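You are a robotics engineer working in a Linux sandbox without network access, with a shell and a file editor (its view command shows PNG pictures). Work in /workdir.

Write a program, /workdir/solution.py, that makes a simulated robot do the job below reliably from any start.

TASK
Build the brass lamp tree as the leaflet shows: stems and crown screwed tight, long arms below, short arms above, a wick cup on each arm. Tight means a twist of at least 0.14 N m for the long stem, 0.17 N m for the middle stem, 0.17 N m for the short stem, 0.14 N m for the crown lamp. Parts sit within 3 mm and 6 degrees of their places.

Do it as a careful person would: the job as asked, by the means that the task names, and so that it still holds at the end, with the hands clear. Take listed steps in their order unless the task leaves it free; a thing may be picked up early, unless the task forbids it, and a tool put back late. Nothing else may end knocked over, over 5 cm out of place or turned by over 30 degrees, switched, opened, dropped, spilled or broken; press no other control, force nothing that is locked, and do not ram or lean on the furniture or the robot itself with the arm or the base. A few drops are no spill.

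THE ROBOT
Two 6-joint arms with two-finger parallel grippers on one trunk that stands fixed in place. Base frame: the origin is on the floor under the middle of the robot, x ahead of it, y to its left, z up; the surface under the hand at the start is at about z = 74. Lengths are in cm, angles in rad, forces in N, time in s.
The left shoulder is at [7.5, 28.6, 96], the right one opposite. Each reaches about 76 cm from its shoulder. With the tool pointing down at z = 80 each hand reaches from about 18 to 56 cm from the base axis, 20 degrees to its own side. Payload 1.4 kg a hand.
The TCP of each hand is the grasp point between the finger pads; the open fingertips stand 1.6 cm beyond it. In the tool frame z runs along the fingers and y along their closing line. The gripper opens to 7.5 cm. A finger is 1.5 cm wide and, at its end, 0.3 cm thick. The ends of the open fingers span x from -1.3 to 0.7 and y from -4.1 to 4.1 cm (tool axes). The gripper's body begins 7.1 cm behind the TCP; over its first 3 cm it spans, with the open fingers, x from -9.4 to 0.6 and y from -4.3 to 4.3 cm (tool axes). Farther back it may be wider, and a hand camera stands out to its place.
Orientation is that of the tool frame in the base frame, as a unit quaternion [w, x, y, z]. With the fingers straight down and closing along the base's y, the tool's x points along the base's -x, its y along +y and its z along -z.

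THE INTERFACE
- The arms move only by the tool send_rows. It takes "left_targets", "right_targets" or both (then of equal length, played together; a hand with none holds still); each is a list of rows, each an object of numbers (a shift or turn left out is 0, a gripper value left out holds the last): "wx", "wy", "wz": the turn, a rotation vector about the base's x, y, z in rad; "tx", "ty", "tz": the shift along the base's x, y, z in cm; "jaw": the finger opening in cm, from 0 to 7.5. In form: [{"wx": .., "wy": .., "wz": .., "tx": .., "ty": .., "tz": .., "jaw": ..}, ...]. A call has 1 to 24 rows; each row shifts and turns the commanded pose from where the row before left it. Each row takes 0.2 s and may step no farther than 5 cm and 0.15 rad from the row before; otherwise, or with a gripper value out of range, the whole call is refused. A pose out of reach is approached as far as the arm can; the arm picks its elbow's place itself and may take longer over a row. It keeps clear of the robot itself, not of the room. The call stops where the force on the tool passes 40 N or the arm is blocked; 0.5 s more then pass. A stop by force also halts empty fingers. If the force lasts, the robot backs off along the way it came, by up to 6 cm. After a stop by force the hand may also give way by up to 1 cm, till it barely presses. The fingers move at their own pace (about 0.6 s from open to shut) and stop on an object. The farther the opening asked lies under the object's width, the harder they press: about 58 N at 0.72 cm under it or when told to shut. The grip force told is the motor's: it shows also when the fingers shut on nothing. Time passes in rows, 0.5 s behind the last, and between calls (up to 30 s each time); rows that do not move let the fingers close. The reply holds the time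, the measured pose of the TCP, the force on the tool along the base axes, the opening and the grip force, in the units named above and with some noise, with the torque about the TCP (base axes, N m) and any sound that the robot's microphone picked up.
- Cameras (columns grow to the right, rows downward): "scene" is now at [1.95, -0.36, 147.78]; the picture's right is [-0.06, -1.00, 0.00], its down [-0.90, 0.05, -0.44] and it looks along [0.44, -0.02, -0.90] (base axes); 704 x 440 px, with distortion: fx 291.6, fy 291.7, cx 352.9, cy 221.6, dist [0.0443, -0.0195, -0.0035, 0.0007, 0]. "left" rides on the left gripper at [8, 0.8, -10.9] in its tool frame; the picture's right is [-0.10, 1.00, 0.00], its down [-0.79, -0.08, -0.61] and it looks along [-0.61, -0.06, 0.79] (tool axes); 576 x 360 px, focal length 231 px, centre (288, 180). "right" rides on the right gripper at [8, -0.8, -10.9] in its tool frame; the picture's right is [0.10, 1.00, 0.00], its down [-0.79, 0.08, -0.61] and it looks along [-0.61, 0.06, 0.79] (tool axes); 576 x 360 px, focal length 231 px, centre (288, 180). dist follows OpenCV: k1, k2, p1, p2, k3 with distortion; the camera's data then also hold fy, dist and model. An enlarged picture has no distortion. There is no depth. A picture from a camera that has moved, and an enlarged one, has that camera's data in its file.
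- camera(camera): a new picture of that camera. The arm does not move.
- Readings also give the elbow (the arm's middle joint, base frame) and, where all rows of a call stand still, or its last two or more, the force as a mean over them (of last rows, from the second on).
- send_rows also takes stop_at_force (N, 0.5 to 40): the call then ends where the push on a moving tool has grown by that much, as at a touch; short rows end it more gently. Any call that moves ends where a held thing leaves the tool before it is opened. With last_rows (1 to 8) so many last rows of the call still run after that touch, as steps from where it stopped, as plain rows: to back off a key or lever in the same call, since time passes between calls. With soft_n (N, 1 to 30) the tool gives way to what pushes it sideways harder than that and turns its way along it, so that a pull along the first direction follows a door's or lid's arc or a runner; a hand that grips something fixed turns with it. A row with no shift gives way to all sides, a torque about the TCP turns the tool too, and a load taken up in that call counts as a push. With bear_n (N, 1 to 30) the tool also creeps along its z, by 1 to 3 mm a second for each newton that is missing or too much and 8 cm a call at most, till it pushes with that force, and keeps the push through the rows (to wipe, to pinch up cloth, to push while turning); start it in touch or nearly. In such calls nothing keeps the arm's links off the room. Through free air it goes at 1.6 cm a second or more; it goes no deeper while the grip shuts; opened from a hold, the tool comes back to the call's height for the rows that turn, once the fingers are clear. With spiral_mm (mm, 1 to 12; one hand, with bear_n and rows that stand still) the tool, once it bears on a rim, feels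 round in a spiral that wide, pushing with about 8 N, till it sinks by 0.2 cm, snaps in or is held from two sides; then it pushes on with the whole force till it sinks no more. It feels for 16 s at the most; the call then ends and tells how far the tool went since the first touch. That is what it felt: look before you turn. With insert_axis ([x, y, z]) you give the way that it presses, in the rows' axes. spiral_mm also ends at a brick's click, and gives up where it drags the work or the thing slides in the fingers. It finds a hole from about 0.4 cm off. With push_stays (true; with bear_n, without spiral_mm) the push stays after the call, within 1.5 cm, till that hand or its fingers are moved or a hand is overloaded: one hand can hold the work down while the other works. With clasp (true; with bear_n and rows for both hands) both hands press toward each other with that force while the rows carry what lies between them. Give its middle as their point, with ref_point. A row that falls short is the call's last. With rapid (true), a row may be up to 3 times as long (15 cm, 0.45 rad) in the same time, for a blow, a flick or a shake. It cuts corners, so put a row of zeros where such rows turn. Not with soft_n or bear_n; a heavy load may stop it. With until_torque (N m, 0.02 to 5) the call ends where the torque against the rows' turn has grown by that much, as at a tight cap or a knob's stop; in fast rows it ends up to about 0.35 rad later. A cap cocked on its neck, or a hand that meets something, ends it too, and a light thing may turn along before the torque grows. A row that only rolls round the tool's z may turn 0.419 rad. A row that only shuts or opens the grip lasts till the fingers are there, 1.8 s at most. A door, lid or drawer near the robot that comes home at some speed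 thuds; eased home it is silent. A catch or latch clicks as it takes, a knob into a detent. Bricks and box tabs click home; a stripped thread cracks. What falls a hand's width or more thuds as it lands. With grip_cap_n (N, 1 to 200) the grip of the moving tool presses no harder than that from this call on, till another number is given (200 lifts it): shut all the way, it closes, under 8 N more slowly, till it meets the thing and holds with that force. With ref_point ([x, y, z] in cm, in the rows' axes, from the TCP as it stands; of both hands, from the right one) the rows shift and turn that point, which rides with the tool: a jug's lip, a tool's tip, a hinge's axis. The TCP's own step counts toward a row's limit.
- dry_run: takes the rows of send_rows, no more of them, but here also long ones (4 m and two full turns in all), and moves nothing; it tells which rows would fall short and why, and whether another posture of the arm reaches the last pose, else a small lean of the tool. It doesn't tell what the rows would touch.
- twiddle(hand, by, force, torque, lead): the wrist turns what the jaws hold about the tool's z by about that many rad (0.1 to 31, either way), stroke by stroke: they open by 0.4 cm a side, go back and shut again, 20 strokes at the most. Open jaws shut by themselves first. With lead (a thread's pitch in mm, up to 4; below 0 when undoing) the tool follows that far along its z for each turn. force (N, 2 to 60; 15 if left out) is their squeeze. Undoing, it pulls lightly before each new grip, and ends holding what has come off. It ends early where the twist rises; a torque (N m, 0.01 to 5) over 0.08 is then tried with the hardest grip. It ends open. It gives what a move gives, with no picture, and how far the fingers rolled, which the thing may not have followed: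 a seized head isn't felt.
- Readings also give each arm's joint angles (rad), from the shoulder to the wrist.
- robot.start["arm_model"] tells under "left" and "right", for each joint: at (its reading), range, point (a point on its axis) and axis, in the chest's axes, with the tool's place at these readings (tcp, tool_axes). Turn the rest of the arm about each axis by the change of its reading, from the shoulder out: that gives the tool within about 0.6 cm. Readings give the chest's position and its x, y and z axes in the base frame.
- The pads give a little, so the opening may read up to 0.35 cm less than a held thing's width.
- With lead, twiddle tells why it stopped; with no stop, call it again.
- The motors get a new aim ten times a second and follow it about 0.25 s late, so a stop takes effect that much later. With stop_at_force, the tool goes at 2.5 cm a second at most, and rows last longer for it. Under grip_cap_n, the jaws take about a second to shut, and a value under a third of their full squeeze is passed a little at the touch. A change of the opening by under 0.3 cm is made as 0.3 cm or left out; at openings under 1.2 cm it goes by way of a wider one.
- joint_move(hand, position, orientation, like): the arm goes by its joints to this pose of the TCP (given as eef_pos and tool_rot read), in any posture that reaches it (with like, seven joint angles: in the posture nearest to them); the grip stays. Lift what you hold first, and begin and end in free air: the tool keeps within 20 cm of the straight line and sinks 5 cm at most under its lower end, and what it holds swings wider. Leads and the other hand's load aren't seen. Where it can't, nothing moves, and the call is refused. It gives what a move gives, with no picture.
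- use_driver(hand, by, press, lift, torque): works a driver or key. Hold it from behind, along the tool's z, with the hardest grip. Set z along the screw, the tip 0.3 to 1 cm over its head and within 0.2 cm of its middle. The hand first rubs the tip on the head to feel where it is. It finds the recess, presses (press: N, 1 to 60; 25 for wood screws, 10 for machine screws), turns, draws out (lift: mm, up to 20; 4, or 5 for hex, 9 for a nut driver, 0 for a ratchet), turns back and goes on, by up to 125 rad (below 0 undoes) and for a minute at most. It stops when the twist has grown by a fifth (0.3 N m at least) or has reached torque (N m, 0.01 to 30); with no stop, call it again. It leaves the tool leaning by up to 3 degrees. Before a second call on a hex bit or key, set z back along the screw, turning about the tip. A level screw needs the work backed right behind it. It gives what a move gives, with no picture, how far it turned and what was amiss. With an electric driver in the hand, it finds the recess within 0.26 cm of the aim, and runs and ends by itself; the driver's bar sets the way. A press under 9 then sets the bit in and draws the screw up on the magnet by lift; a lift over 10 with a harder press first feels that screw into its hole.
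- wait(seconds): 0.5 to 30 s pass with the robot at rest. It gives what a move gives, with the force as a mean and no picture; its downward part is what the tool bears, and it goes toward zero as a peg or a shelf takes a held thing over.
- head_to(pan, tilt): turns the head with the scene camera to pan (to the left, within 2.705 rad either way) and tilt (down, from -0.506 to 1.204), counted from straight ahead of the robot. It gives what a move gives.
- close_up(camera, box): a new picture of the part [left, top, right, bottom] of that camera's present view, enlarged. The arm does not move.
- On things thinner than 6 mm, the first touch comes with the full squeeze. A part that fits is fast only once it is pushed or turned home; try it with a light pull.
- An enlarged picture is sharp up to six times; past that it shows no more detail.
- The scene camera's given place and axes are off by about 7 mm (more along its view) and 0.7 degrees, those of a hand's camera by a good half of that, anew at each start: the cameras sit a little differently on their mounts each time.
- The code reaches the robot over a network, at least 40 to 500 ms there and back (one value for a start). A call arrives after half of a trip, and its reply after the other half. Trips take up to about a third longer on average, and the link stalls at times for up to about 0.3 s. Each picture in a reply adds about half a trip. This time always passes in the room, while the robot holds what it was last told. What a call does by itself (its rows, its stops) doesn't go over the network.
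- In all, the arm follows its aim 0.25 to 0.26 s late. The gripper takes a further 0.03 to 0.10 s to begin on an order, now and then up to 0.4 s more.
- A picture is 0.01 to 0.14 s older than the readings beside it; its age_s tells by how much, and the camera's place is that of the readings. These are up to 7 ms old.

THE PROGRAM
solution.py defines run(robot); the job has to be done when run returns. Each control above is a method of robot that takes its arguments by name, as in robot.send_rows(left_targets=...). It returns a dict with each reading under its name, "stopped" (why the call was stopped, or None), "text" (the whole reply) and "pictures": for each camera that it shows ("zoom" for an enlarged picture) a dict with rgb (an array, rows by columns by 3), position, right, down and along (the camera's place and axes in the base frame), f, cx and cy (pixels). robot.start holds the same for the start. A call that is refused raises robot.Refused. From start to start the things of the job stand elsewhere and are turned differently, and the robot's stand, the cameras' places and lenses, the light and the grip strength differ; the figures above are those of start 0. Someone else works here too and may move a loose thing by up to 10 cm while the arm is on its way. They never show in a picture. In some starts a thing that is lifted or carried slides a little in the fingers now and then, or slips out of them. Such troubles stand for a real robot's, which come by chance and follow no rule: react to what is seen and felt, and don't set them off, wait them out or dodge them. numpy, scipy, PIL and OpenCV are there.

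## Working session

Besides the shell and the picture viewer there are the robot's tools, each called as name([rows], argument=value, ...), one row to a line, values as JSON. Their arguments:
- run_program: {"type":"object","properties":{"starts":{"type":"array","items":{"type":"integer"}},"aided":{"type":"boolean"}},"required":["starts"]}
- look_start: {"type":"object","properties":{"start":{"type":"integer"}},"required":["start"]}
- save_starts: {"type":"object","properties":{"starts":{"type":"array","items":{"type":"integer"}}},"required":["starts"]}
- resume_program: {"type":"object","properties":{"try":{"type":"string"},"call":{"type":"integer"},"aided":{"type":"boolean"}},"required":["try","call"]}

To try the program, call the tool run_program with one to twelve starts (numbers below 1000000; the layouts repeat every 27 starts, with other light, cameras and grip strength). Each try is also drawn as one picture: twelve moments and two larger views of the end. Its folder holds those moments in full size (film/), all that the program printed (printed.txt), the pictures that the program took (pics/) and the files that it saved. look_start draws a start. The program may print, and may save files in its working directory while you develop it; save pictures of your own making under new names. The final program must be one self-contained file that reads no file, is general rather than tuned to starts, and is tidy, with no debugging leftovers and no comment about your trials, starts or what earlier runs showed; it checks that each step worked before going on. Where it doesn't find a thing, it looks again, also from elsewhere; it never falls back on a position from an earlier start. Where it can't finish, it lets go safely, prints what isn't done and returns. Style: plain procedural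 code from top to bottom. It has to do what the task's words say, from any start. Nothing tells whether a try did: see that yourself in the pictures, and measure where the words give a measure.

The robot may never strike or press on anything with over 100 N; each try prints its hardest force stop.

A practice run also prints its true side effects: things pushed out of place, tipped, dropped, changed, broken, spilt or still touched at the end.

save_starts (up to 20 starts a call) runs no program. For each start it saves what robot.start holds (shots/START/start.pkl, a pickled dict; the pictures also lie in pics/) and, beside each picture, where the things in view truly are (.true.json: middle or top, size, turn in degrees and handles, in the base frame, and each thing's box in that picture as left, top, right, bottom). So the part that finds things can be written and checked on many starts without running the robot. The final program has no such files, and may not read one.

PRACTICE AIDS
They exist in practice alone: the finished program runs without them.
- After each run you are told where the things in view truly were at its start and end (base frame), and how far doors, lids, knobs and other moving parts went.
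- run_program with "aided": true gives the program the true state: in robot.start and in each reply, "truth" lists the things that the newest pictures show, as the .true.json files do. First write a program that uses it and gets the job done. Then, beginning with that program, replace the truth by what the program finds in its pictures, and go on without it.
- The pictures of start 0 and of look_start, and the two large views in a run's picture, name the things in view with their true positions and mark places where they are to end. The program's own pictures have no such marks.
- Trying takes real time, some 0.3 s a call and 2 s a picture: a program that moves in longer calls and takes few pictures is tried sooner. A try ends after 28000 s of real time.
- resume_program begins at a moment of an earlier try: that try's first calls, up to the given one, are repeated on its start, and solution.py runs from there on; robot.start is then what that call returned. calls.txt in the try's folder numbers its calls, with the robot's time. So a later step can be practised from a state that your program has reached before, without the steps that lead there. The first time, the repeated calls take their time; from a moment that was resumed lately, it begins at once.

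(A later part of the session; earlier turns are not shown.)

View /workdir/pics/m.png

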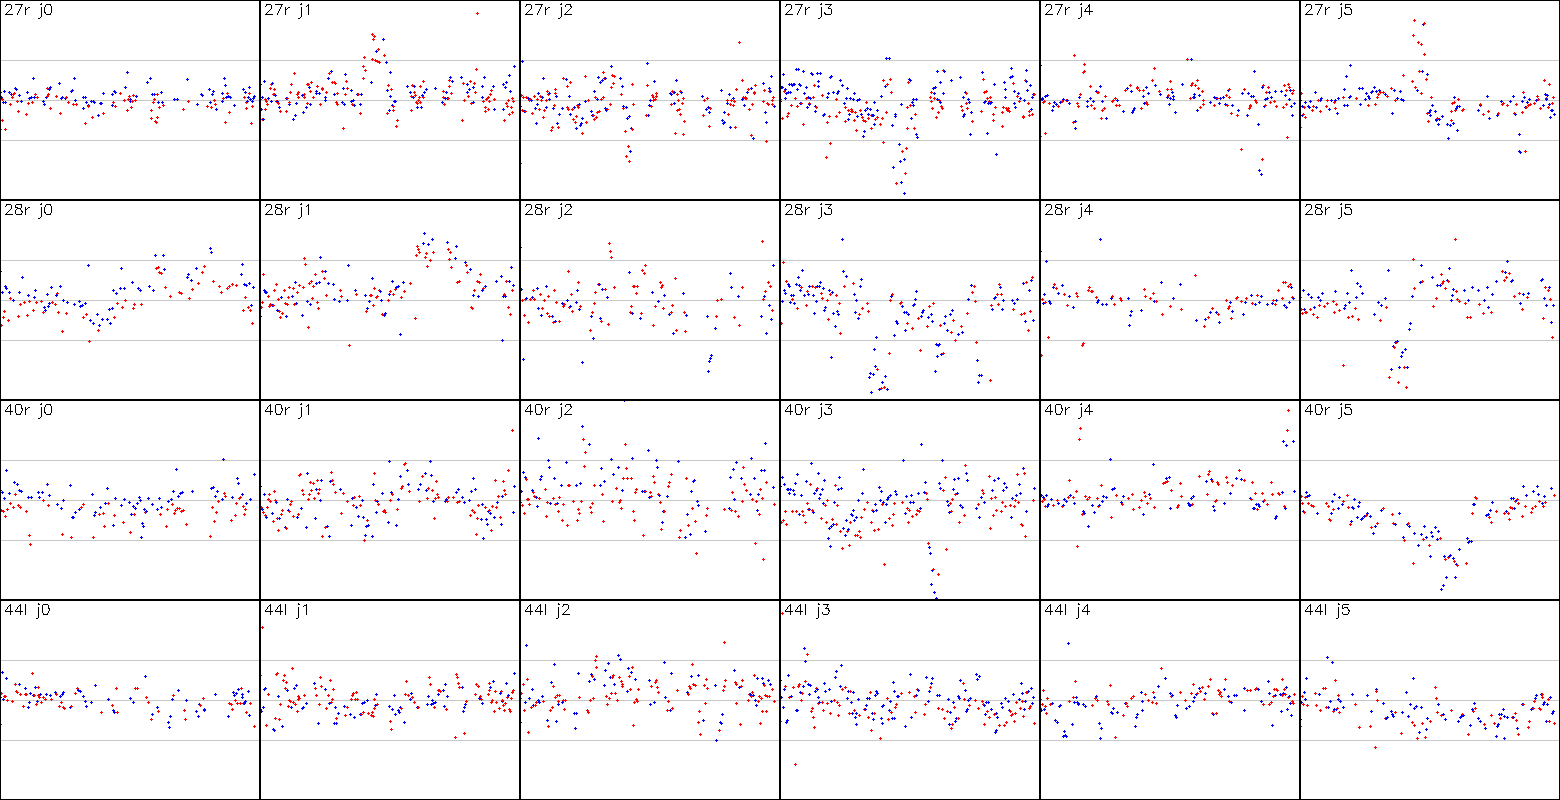

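```bash
cd /workdir && wc -l src/* && cat src/10_base* src/20_solids*
```

```text
   101 src/10_base.py
   157 src/20_solids.py
   116 src/30_shapes.py
   111 src/35_arms.py
   244 src/40_fit.py
   254 src/50_find.py
   190 src/60_motion.py
   226 src/65_look.py
   271 src/70_plan.py
    81 src/75_setup.py
   200 src/80_skills.py
   172 src/85_recover.py
   113 src/90_main.py
  2236 total
import os

os.environ.setdefault("OPENBLAS_NUM_THREADS", "1")

import cv2
import numpy as np
from scipy.interpolate import CubicSpline
from scipy.sparse.csgraph import dijkstra
from scipy.spatial.distance import cdist
from scipy.spatial.transform import Rotation

cv2.setNumThreads(1)

TABLE = 74.0
SIDE = {"left": 1, "right": -1}
OTHER = {"left": "right", "right": "left"}
UP = np.array([0.0, 0.0, 1.0])
RANDOM = np.random.default_rng(0)


# ---------------------------------------------------------------- poses (4 x 4, or stacks of them)

def rot(vector):
    return cv2.Rodrigues(np.array(vector, float))[0]


def rotvec(R):
    return Rotation.from_matrix(R).as_rotvec()


def pose(R=None, at=(0, 0, 0)):
    R, at = np.eye(3) if R is None else R, np.asarray(at, float)
    T = np.zeros(np.broadcast_shapes(R.shape[:-2], at.shape[:-1]) + (4, 4))
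    T[..., :3, :3], T[..., :3, 3], T[..., 3, 3] = R, at, 1
    return T


def shift(x, y, z):
    return pose(at=np.stack(np.broadcast_arrays(x, y, z), -1))


def turn(axis, angle):
    """A turn about x, y or z (axis 0, 1 or 2)."""
    i, j = (axis + 1) % 3, (axis + 2) % 3
    T = np.zeros(np.shape(angle) + (4, 4))
    T[..., axis, axis] = T[..., 3, 3] = 1
    T[..., i, i] = T[..., j, j] = np.cos(angle)
    T[..., j, i] = np.sin(angle)
    T[..., i, j] = -T[..., j, i]
    return T


def inverse(T):
    R = np.swapaxes(T[..., :3, :3], -1, -2)
    return pose(R, -(R @ T[..., :3, 3:])[..., 0])


def apply(T, points):
    if T.ndim == 2:
        return np.asarray(points) @ T[:3, :3].T + T[:3, 3]
    return np.asarray(points) @ np.swapaxes(T[..., :3, :3], -1, -2) + T[..., None, :3, 3]


def moved(T, by):
    T = T.copy()
    T[..., :3, 3] += by
    return T


def nudged(T, step):
    """T shifted by step[:3] and turned about its own origin by step[3:]."""
    return pose(rot(step[3:]) @ T[:3, :3], T[:3, 3] + step[:3])


def difference(T, origin):
    """The step that nudges origin to T."""
    return np.r_[T[:3, 3] - origin[:3, 3], rotvec(T[:3, :3] @ origin[:3, :3].T)]


def norm(v):
    return np.sqrt(np.einsum("...i,...i", v, v))


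def unit(v):
    v = np.asarray(v, float)
    return v / (norm(v)[..., None] + 1e-12)


def angle_between(a, b):
    return np.arccos(np.clip(np.sum(unit(a) * unit(b), -1), -1, 1))


def swing(a, b):
    """The least rotation that takes direction a to direction b."""
    return rot(unit(np.cross(a, b)) * angle_between(a, b))


def wrap(angle, period=2 * np.pi):
    return (angle + period / 2) % period - period / 2


# ---------------------------------------------------------------- solids: outlines, edges and distances

def outline_normals(outline):
    """Side vectors and outward normals of a closed outline."""
    sides = np.roll(outline, -1, 0) - outline
    sense = np.sign(np.sum(outline[:, 0] * sides[:, 1] - outline[:, 1] * sides[:, 0]))
    return sides, unit(sense * np.c_[sides[:, 1], -sides[:, 0]])


def fractions(length, spacing):
    count = max(1, int(round(length / spacing)))
    return (np.arange(count) + 0.5) / count


def edge_rows(points, tangent, normal_a, normal_b):
    return np.hstack(np.broadcast_arrays(points, tangent, normal_a, normal_b))


def lathe(profile, at=(0, 0, 0), spacing=0.14):
    """A turned solid; its profile (radius, height) runs from the axis round to the axis."""
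    profile = np.array(profile, float)
    sides, normals = outline_normals(profile)
    edges, flanks = [], []
    for i, (r, z) in enumerate(profile):
        if r > 0:
            a = 2 * np.pi * fractions(2 * np.pi * r, spacing * max(1, r / 2))
            out = np.c_[np.cos(a), np.sin(a), 0 * a]
            faces = [n[0] * out + n[1] * UP for n in (normals[i - 1], normals[i])]
            edges.append(edge_rows(r * out + z * UP + at, np.cross(UP, out), *faces))
        if abs(normals[i, 0]) > 0.05 and r + sides[i, 0] / 2 > 0:
            flanks += [np.r_[profile[i] + f * sides[i], normals[i]] for f in fractions(norm(sides[i]), spacing)]
    radius = profile[:, 0].max()
    rings = apply(turn(2, np.arange(20) * np.pi / 10), np.insert(profile, 1, 0, 1)).swapaxes(0, 1) + at
    return {"outline": profile, "at": np.array(at, float), "edges": np.vstack(edges), "flanks": np.array(flanks),
            "slices": np.hstack([rings[:-1], rings[1:]])[sides[:-1, 1] > 0],
            "box": np.array([[-radius, -radius, profile[:, 1].min()], [radius, radius, profile[:, 1].max()]]) + at}


def plate(outline, y_from, y_to, spacing=0.14):
    """A flat solid with the outline (x, z) between two values of y."""
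    outline = np.array(outline, float)
    corners, sides, normals = (np.insert(a, 1, 0, 1) for a in (outline, *outline_normals(outline)))
    across = np.array([0.0, 1.0, 0.0])
    edges = []
    for i, corner in enumerate(corners):
        along = corner + fractions(norm(sides[i]), spacing)[:, None] * sides[i]
        edges.append(edge_rows(along + y_from * across, unit(sides[i]), normals[i], -across))
        edges.append(edge_rows(along + y_to * across, unit(sides[i]), normals[i], across))
        ys = y_from + (y_to - y_from) * fractions(y_to - y_from, spacing)
        edges.append(edge_rows(corner + ys[:, None] * across, across, normals[i - 1], normals[i]))
    ys = np.linspace(y_from, y_to, int((y_to - y_from) / 0.2) + 2)
    return {"outline": outline, "edges": np.vstack(edges), "slices": corners + ys[:, None, None] * across,
            "box": np.array([corners.min(0) + y_from * across, corners.max(0) + y_to * across])}


def block(xs, ys, zs, spacing=0.5):
    return plate([(xs[0], zs[0]), (xs[1], zs[0]), (xs[1], zs[1]), (xs[0], zs[1])], *ys, spacing)


def distance_table(solid):
    """Signed distances round a solid's outline, with the table's corner and cell size."""
    if "table" not in solid:
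        outline = solid["outline"]
        cell = max(0.02, np.ptp(outline, axis=0).max() / 400)
        corner = outline.min(0) - 0.8
        inside = np.zeros(((np.ptp(outline, axis=0) + 1.6) / cell).astype(int)[::-1], np.uint8)
        for mirror in ((1, 1), (-1, 1)) if "at" in solid else ((1, 1),):
            cv2.fillPoly(inside, [np.round((outline * mirror - corner) / cell * 16).astype(np.int32)], 1, shift=4)
        depth, gap = (cv2.distanceTransform(m, cv2.DIST_L2, 0) for m in (inside, 1 - inside))
        solid["table"] = ((gap - np.maximum(depth - 1, 0)) * np.float32(cell), corner, cell)
    return solid["table"]


def solid_distance(solid, points):
    table, corner, cell = distance_table(solid)
    x, y, z = points[..., 0], points[..., 1], points[..., 2]
    if "at" in solid:
        x, z = np.sqrt((x - solid["at"][0]) ** 2 + (y - solid["at"][1]) ** 2), z - solid["at"][2]
    u, v = (x - corner[0]) / cell + 0.5, (z - corner[1]) / cell + 0.5
    column, line = np.clip(u, 0, table.shape[1] - 1), np.clip(v, 0, table.shape[0] - 1)
    d = table[line.astype(int), column.astype(int)] + 0.9 * cell * np.sqrt((u - column) ** 2 + (v - line) ** 2)
    if "at" in solid:
        return d
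    beside = np.maximum(solid["box"][0, 1] - y, y - solid["box"][1, 1])
    return np.where((d > 0) & (beside > 0), np.sqrt(d * d + beside * beside), np.maximum(d, beside))


def make_shape(solids, marks=()):
    """A rigid thing of several solids; marks are further edges on its faces."""
    boxes = np.array([s["box"] for s in solids])
    box = np.array([boxes[:, 0].min(0), boxes[:, 1].max(0)])
    return {"solids": solids, "edges": np.vstack([s["edges"] for s in solids] + list(marks)),
            "box": box, "middle": box.mean(0), "radius": norm(box[1] - box[0]) / 2}


def shape_distance(shape, points):
    if "balls" in shape:
        return (cdist(points, shape["balls"][:, :3]) - shape["balls"][:, 3]).min(1)
    return np.min([solid_distance(s, points) for s in shape["solids"]], 0)


def surface(shape):
    """Points on a shape's edges and turned flanks."""
    round_about = turn(2, np.arange(16) * np.pi / 8)
    return np.vstack([shape["edges"][:, :3]] + [
        solid["at"] + apply(round_about, np.insert(solid["flanks"][:, :2], 1, 0, 1)).reshape(-1, 3)
        for solid in shape["solids"] if "at" in solid])


def skin(shape):
    """Points of a shape's surface, a quarter of a centimetre apart."""
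    if "skin" not in shape:
        points = surface(shape)
        shape["skin"] = points[np.unique(np.round(points / 0.25), axis=0, return_index=True)[1]]
    return shape["skin"]


def contour(shape, eye):
    """Points on the edges that face the eye, their tangents, and outward normals (zero on creases)."""
    points, tangents, a, b = np.split(shape["edges"], 4, 1)
    sight = unit(eye - points)
    face_a, face_b = np.sum(a * sight, 1), np.sum(b * sight, 1)
    rim = face_a * face_b <= 0
    keep = rim | (np.sum(a * b, 1) < 0.7) & (np.minimum(face_a, face_b) > 0.08)
    found = [(points[keep], tangents[keep], ((a + b) * rim[:, None])[keep])]
    for solid in shape["solids"]:
        if "at" in solid:
            e = eye - solid["at"]
            r, z, nr, nz = solid["flanks"].T
            cosine = (r - nz * (e[2] - z) / nr) / (norm(e[:2]) + 1e-9)
            r, z, nr, nz, cosine = (c[abs(cosine) < 1, None] for c in (r, z, nr, nz, cosine))
            for sense in (1, -1):
                angle = np.arctan2(e[1], e[0]) + sense * np.arccos(cosine)
                out = np.hstack([np.cos(angle), np.sin(angle), 0 * angle])
                found.append((r * out + z * UP + solid["at"], nr * UP - nz * out, nr * out + nz * UP))
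    return [np.vstack(column) for column in zip(*found)]


def hidden_by(shape, points, eye, margin):
    """Which points the shape, grown by margin, hides from the eye (all in its own frame)."""
    hidden = np.zeros(len(points), bool)
    sight = eye - points + 1e-9
    if "balls" in shape:
        balls = shape["balls"][norm(shape["balls"][:, :3] - eye) > shape["balls"][:, 3] + 4]
        along = unit(sight) @ (eye - balls[:, :3]).T
        grazed = norm(eye - balls[:, :3]) ** 2 - along ** 2 < (balls[:, 3] * 1.1 + margin + 0.05) ** 2
        return np.any(grazed & (along > 0) & (along < norm(sight)[:, None] + 0.1), 1)
    for solid in shape["solids"]:
        a, b = (solid["box"][0] - margin - points) / sight, (solid["box"][1] + margin - points) / sight
        enter, leave = np.maximum(np.minimum(a, b).max(1), 0), np.minimum(np.maximum(a, b).min(1), 1)
        i = np.flatnonzero((enter < leave) & ~hidden)
        if len(i):
            steps = enter[i, None] + (leave - enter)[i, None] * np.linspace(0.02, 0.98, 20) ** 1.3
            hidden[i] = solid_distance(solid, points[i, None] + steps[..., None] * sight[i, None]).min(1) < margin
    return hidden
```

```bash
cd /workdir && cat src/30_shapes* src/35_arms*
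```

```text
# ---------------------------------------------------------------- the kit, in cm

def turned(*profile):
    return make_shape([lathe([(0, profile[0][1]), *profile, (0, profile[-1][1])])])


def slot_marks(T, length=0.49, width=0.275):
    """The edges of a slot's mouth round the origin of T, in a face that looks along its z."""
    corners = apply(T, [(-length, -width, 0), (length, -width, 0), (length, width, 0), (-length, width, 0)])
    return [edge_rows(corner + fractions(norm(side), 0.1)[:, None] * side, unit(side), T[:3, 2],
                      np.cross(T[:3, 2], unit(side))) for corner, side in zip(corners, np.roll(corners, -1, 0) - corners)]


def hub_shape(radius, slots, bore=0.425):
    """A disc with a bore and with slots that run right through it."""
    mouths = [turn(2, 2 * np.pi * k / slots) @ shift(SLOT_RADIUS, 0, 0) @ face
              for k in range(slots) for face in (shift(0, 0, HUB_HEIGHT), turn(0, np.pi))]
    return make_shape([lathe([(bore, 0), (radius, 0), (radius, HUB_HEIGHT), (bore, HUB_HEIGHT)])],
                      [mark for mouth in mouths for mark in slot_marks(mouth)])


def arm_shape(reach, under, over, half=0.25, tab=0.46, deep=1.72, disc=0.85, pin=0.295, top=1.85):
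    """A flat S with a tab that points down under the origin, and a pin that points up at x = reach."""
    def curve(points):
        run = np.r_[0, np.cumsum(norm(np.diff(points, axis=0)))]
        return CubicSpline(run, points)(np.linspace(0, run[-1], int(reach * 4)))

    root = [(-tab, 0.9), (-tab, 0.17 - deep), (0.12 - tab, -deep), (tab - 0.12, -deep), (tab, 0.17 - deep), (tab, 0),
            (under[0][0], 0)]
    holder = [(0, disc - 0.45), (0.42, disc - 0.45), (0.75, disc - 0.22), (0.75, disc), (pin, disc), (pin, top - 0.1),
              (pin - 0.1, top), (0, top)]
    return make_shape([plate([*root, *curve(under), *curve(over)], -half, half), lathe(holder, (reach, 0, 0), 0.1)])


def rack_shape(pitch=4.2):
    marks = [m for k in range(-3, 4) for m in slot_marks(shift(4.5 - RAIL / 2, k * pitch, 3.2), 0.5, 0.3)]
    return make_shape([plate([(-4.5, 0), (4.5, 0), (4.5, 3.2), (4.5 - RAIL, 3.2), (4.5 - RAIL, BOARD), (-4.5, BOARD)],
                             -14, 14, 0.3)], marks)


def peg_board_shape(pitch=5.5, peg=0.32):
    pegs = [lathe([(0, BOARD), (peg, BOARD), (peg, 2), (0, 2)], (0, k * pitch, 0)) for k in (-1, 0, 1)]
    return make_shape([block((-3, 3), (-8.5, 8.5), (0, BOARD), 0.3), *pegs])


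KIT = {"foot": 1, "long stem": 1, "middle stem": 1, "short stem": 1, "four-slot hub": 1, "three-slot hub": 1,
       "long arm": 4, "short arm": 3, "crown": 1, "cup": 7}
WEIGHTS = {"foot": 12, "long stem": 2.0, "middle stem": 1.5, "short stem": 1.0, "four-slot hub": 2.5, "three-slot hub": 2.2,
           "long arm": 0.4, "short arm": 0.3, "crown": 1.0, "cup": 0.3}
TWISTS = {"long stem": 0.14, "middle stem": 0.17, "short stem": 0.17, "crown": 0.14}
ARM_REACH = {"long arm": 7.4, "short arm": 4.6}
SLOTS = {"four-slot hub": 4, "three-slot hub": 3}
SLOT_RADIUS, HUB_HEIGHT, TAB, STUD, HOLDER = 1.7, 1.8, 1.72, 0.98, 0.85
RAIL, BOARD = 1.75, 0.8
RAIL_SHAPE = make_shape([block((4.5 - RAIL, 4.5), (-14, 14), (0, 3.2))])
SHAPES = {
    "foot": turned((5.8, 0), (6, 0.22), (6, 0.8), (5.55, 1.2), (4.3, 1.7), (2.0, 2.7), (1.29, 3.27), (1.29, 3.8),
                   (0.37, 3.8), (0.37, 4.63), (0.28, 4.77)),
    "long stem": turned((1.04, 0), (1.04, 0.33), (0.87, 0.67), (0.88, 1.7), (1.38, 2.56), (1.39, 3.3), (1.35, 3.88),
                        (0.78, 5.5), (1.08, 5.93), (1.08, 6.4), (0.38, 6.4), (0.38, 9.03), (0.29, 9.17)),
    "middle stem": turned((1.04, 0), (1.04, 0.33), (0.87, 0.67), (0.87, 1.65), (1.16, 2.35), (1.18, 2.84), (1.16, 3.33),
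                          (0.78, 4.5), (1.08, 4.93), (1.08, 5.4), (0.38, 5.4), (0.38, 8.03), (0.29, 8.17)),
    "short stem": turned((1.04, 0), (1.04, 0.33), (0.87, 0.67), (0.87, 1.37), (0.97, 2.3), (0.78, 2.7), (1.08, 3.13),
                         (1.08, 3.6), (0.38, 3.6), (0.38, 4.43), (0.29, 4.57)),
    "four-slot hub": hub_shape(2.7, 4),
    "three-slot hub": hub_shape(2.5, 3),
    "long arm": arm_shape(7.4, [(0.73, 0.48), (1.27, 0.72), (1.92, 0.78), (2.8, 0.41), (3.87, -0.37), (4.8, -0.95),
                                (5.64, -1.17), (6.54, -0.99), (7.33, -0.44), (7.85, 0.13)],
                          [(6.98, 0.46), (6.43, -0.06), (5.59, -0.29), (4.53, 0.21), (3.42, 1.04), (2.5, 1.52),
                           (1.75, 1.66), (0.79, 1.47), (-0.09, 0.93)]),
    "short arm": arm_shape(4.6, [(0.72, 0.56), (0.94, 0.75), (1.21, 0.86), (1.61, 0.68), (2.23, 0.1), (2.95, -0.56),
                                 (3.7, -0.79), (4.36, -0.59), (5.03, 0.13)],
                           [(4.26, 0.47), (3.99, 0.18), (3.7, 0.05), (3.2, 0.32), (2.53, 1.0), (1.81, 1.56),
                            (1.15, 1.7), (0.45, 1.44), (-0.09, 0.91)]),
    "crown": turned((1.05, 0), (1.05, 0.47), (0.89, 1.25), (2.14, 1.64), (2.8, 2.8), (2.61, 2.8), (2.3, 2.25),
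                    (1.85, 1.95), (0.45, 1.84), (0.45, 3.3), (0.77, 3.82), (0.29, 4.41), (0.39, 4.71), (0.03, 5.55)),
    "cup": turned((1.02, 0), (1.02, 0.23), (0.69, 0.56), (0.69, 1.15), (1.4, 1.41), (1.95, 2.59), (1.8, 2.59),
                  (1.39, 1.8), (0.5, 1.8), (0.5, 2.1), (0.13, 2.51), (0.07, 2.98)),
    "rack": rack_shape(),
    "peg board": peg_board_shape(),
}

# The ways each kind may lie on a table, as degrees about its own x and then its own y.
RESTS = {"foot": [(0, 0)], "long stem": [(0, 96), (0, 0)], "middle stem": [(0, 92), (0, 0)],
         "short stem": [(0, 88), (0, 0)], "four-slot hub": [(0, 0), (0, 90)], "three-slot hub": [(0, 0), (0, 90)],
         "long arm": [(0, 6), (90, -4), (-90, -4)], "short arm": [(0, 15), (90, -6), (-90, -6)],
         "crown": [(0, 0), (0, 57), (0, 135)], "cup": [(0, 0), (0, 68), (0, 174)], "rack": [(0, 0)],
         "peg board": [(0, 0)]}


def make_thing(kind, T):
    return {"kind": kind, "shape": SHAPES[kind], "T": T, "parent": None, "troubles": 0}


def lamp_tree():
    """The parts of the whole tree in the leaflet's order, each at its seat on the part that bears it."""
    parts = []

    def add(kind, parent, seat):
        parts.append(dict(make_thing(kind, seat), parent=parent, seat=seat, done=False))
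        return parts[-1]

    foot = add("foot", None, np.eye(4))
    long_stem = add("long stem", foot, shift(0, 0, 3.8))
    lower_hub = add("four-slot hub", long_stem, shift(0, 0, 6.4))
    middle_stem = add("middle stem", long_stem, shift(0, 0, 6.4 + HUB_HEIGHT))
    upper_hub = add("three-slot hub", middle_stem, shift(0, 0, 5.4))
    short_stem = add("short stem", middle_stem, shift(0, 0, 5.4 + HUB_HEIGHT))
    arms = [add(kind, hub, turn(2, 2 * np.pi * k / KIT[kind]) @ shift(SLOT_RADIUS, 0, HUB_HEIGHT))
            for kind, hub in (("long arm", lower_hub), ("short arm", upper_hub)) for k in range(KIT[kind])]
    add("crown", short_stem, shift(0, 0, 3.6))
    for arm in arms:
        add("cup", arm, shift(ARM_REACH[arm["kind"]], 0, HOLDER))
    return parts


# ---------------------------------------------------------------- the robot's arms
# Joints: base turn, shoulder, elbow, wrist pitch, wrist yaw, roll.

LOWEST = np.array([-2.5, -1.536, 0.30, -1.536, -1.536, -2.059])
HIGHEST = np.array([2.5, 2.06, 3.054, 1.536, 1.536, 2.059])
UPPER_ARM, FOREARM, FOREARM_BEND, WRIST = 26.4, 25.224, 0.2402, 7.4
WRIST_TO_TCP = np.array([4.4, 0, 16.63])
JOINT_AXES = np.array([(0, 0, 1), (0, 1, 0), (0, 1, 0), (0, 1, 0), (-1, 0, 0), (0, 0, 1)], float)
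SHOULDERS = {side: shift(6, 30 * sign, 96) for side, sign in SIDE.items()}
WIDE_OPEN = 7.5


def links(base, q):
    """The frames of the six joints and of the tool."""
    q = np.asarray(q, float)
    frames = [base @ turn(2, q[..., 0])]
    for step in (shift(2, 0, 0) @ turn(1, q[..., 1]), shift(0, 0, UPPER_ARM) @ turn(1, q[..., 2] - FOREARM_BEND),
                 shift(0, 0, FOREARM) @ turn(1, q[..., 3] + FOREARM_BEND), shift(0, 0, WRIST) @ turn(0, -q[..., 4]),
                 turn(2, q[..., 5]), shift(*WRIST_TO_TCP)):
        frames.append(frames[-1] @ step)
    return frames


def forward(base, q):
    return links(base, q)[-1]


def joints_for(base, T):
    """Joint angles for a tool pose; out of reach, the elbow's angle falls below its range."""
    T = inverse(base) @ T
    wrist = T[..., :3, 3] - T[..., :3, :3] @ WRIST_TO_TCP
    azimuth = np.arctan2(wrist[..., 1], wrist[..., 0])
    R = turn(2, -azimuth) @ T
    pitch = np.arctan2(R[..., 0, 2], R[..., 2, 2]) % (2 * np.pi)
    out, up = norm(wrist[..., :2]) - 2 - WRIST * np.sin(pitch), wrist[..., 2] - WRIST * np.cos(pitch)
    cosine = (out ** 2 + up ** 2 - UPPER_ARM ** 2 - FOREARM ** 2) / (2 * UPPER_ARM * FOREARM)
    bend = np.arccos(np.clip(cosine, -1, 1)) - np.maximum(cosine - 1, 0)
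    shoulder = np.arctan2(out, up) - np.arctan2(FOREARM * np.sin(bend), UPPER_ARM + FOREARM * np.cos(bend))
    return np.stack([azimuth, shoulder, bend + FOREARM_BEND, pitch - shoulder - bend - FOREARM_BEND,
                     np.arcsin(np.clip(R[..., 1, 2], -1, 1)), np.arctan2(R[..., 1, 0], R[..., 1, 1])], -1)


def jacobian(base, q):
    frames = links(base, q)
    axes = [frame[..., :3, :3] @ axis for frame, axis in zip(frames, JOINT_AXES)]
    return np.stack([np.concatenate([np.cross(axis, (frames[-1] - frame)[..., :3, 3]), axis], -1)
                     for frame, axis in zip(frames, axes)], -1)


def finger_balls():
    """Balls (x, y, z, radius) that fill a shut finger on the tool's +y side."""
    balls = []
    for z in (1.45, 1.1, 0.7, 0.25, -0.3, -0.95, -1.7, -2.6, -3.7, -5.0, -6.4):
        radius = np.interp(z, (-5, -2.9, -1.35, 1.5), (1.05, 0.62, 0.34, 0.15))
        back = np.interp(z, (-5, -4, -3, 0.12, 1.55), (-9.4, -6.3, -4.6, -1.85, -0.65))
        xs = np.linspace(back + radius, 0.68 - radius, int((0.68 - back) / (2 * radius + 0.08)) + 1)
        balls += [(x, radius, z, radius) for x in xs]
    return np.array(balls)


FINGER_BALLS = finger_balls()
PALM_BALLS = np.array([(x, y, -8.3, 1.4) for x in np.linspace(-8.2, -0.7, 5) for y in np.linspace(-3.1, 3.1, 4)]
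                      + [(-4.4, 0, z, 3.1) for z in (-10.5, -13)] + [(-4.4, 0, -16.6, 3.8)]
                      + [(x, 0, -11.8, 1.1) for x in np.arange(-0.5, 7, 1.4)] + [(7.7, y, -12.5, 2.05) for y in (-0.7, 0.7)])
OUTMOST = np.vstack([FINGER_BALLS[:4], PALM_BALLS[[0, 3, 16, 19, 22, -2, -1]]])
LINK_BALLS = {1: np.array([(0, 0, z, 4.8) for z in np.arange(2, 28, 4.0)]),
              2: np.array([(-5.8 * (1 - z / FOREARM), 0, z, 4.3) for z in np.arange(1, 26, 3.0)]),
              3: np.array([(0, 0, 3.7, 3.9), (-3.8, 0, 3.5, 3.4), (-4, 0, WRIST, 3.5), (-7, 0, WRIST, 3.5)])}
FINGER_EDGE = np.array([(-4.5, 0.16, -2.99), (-1.79, 0, 0.12), (-0.66, 0.01, 1.46), (-0.49, 0.01, 1.57),
                        (0.48, 0.01, 1.55), (0.59, 0.24, 1.48), (0.69, 0.67, -1.35), (0.76, 1.24, -2.93),
                        (0.78, 2.1, -5.04)])


def gripper_balls(jaw):
    finger = FINGER_BALLS + np.asarray(jaw)[..., None, None] * [0, 0.5, 0, 0]
    palm = np.broadcast_to(PALM_BALLS, np.shape(jaw) + PALM_BALLS.shape)
    return np.concatenate([finger, finger * [1, -1, 1, 1], palm], -2)


def carry_balls(T, balls):
    centres = apply(T, balls[..., :3])
    return np.concatenate([centres, np.broadcast_to(balls[..., 3:], centres.shape[:-1] + (1,))], -1)


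def arm_balls(base, q):
    frames = links(base, q)
    return np.concatenate([carry_balls(frames[k], balls) for k, balls in LINK_BALLS.items()], -2)


def ball_shape(balls):
    centre = balls[:, :3].mean(0)
    return {"solids": [], "balls": balls, "middle": centre, "radius": np.max(norm(balls[:, :3] - centre) + balls[:, 3]),
            "box": np.array([(balls[:, :3] - balls[:, 3:]).min(0), (balls[:, :3] + balls[:, 3:]).max(0)])}


def finger_outlines():
    """The edges of the open fingers that stand out against the room in their own camera."""
    rows = []
    for mirror in ((1, 1, 1), (1, -1, 1)):
        line = (FINGER_EDGE + [0, WIDE_OPEN / 2, 0]) * mirror
        rows += [edge_rows(a + fractions(norm(b - a), 0.15)[:, None] * (b - a), unit(b - a), UP, -UP)
                 for a, b in zip(line, line[1:])]
    return {"solids": [], "edges": np.vstack(rows), "middle": np.zeros(3), "radius": 8}


def camera_mount(side):
    along, right = unit([-0.609, -0.0595 * SIDE[side], 0.791]), unit([-0.0972 * SIDE[side], 0.9953, 0])
    down = unit(np.cross(along, right))
    return pose(np.c_[np.cross(down, along), down, along], (8.0, 0.78 * SIDE[side], -10.93))
```

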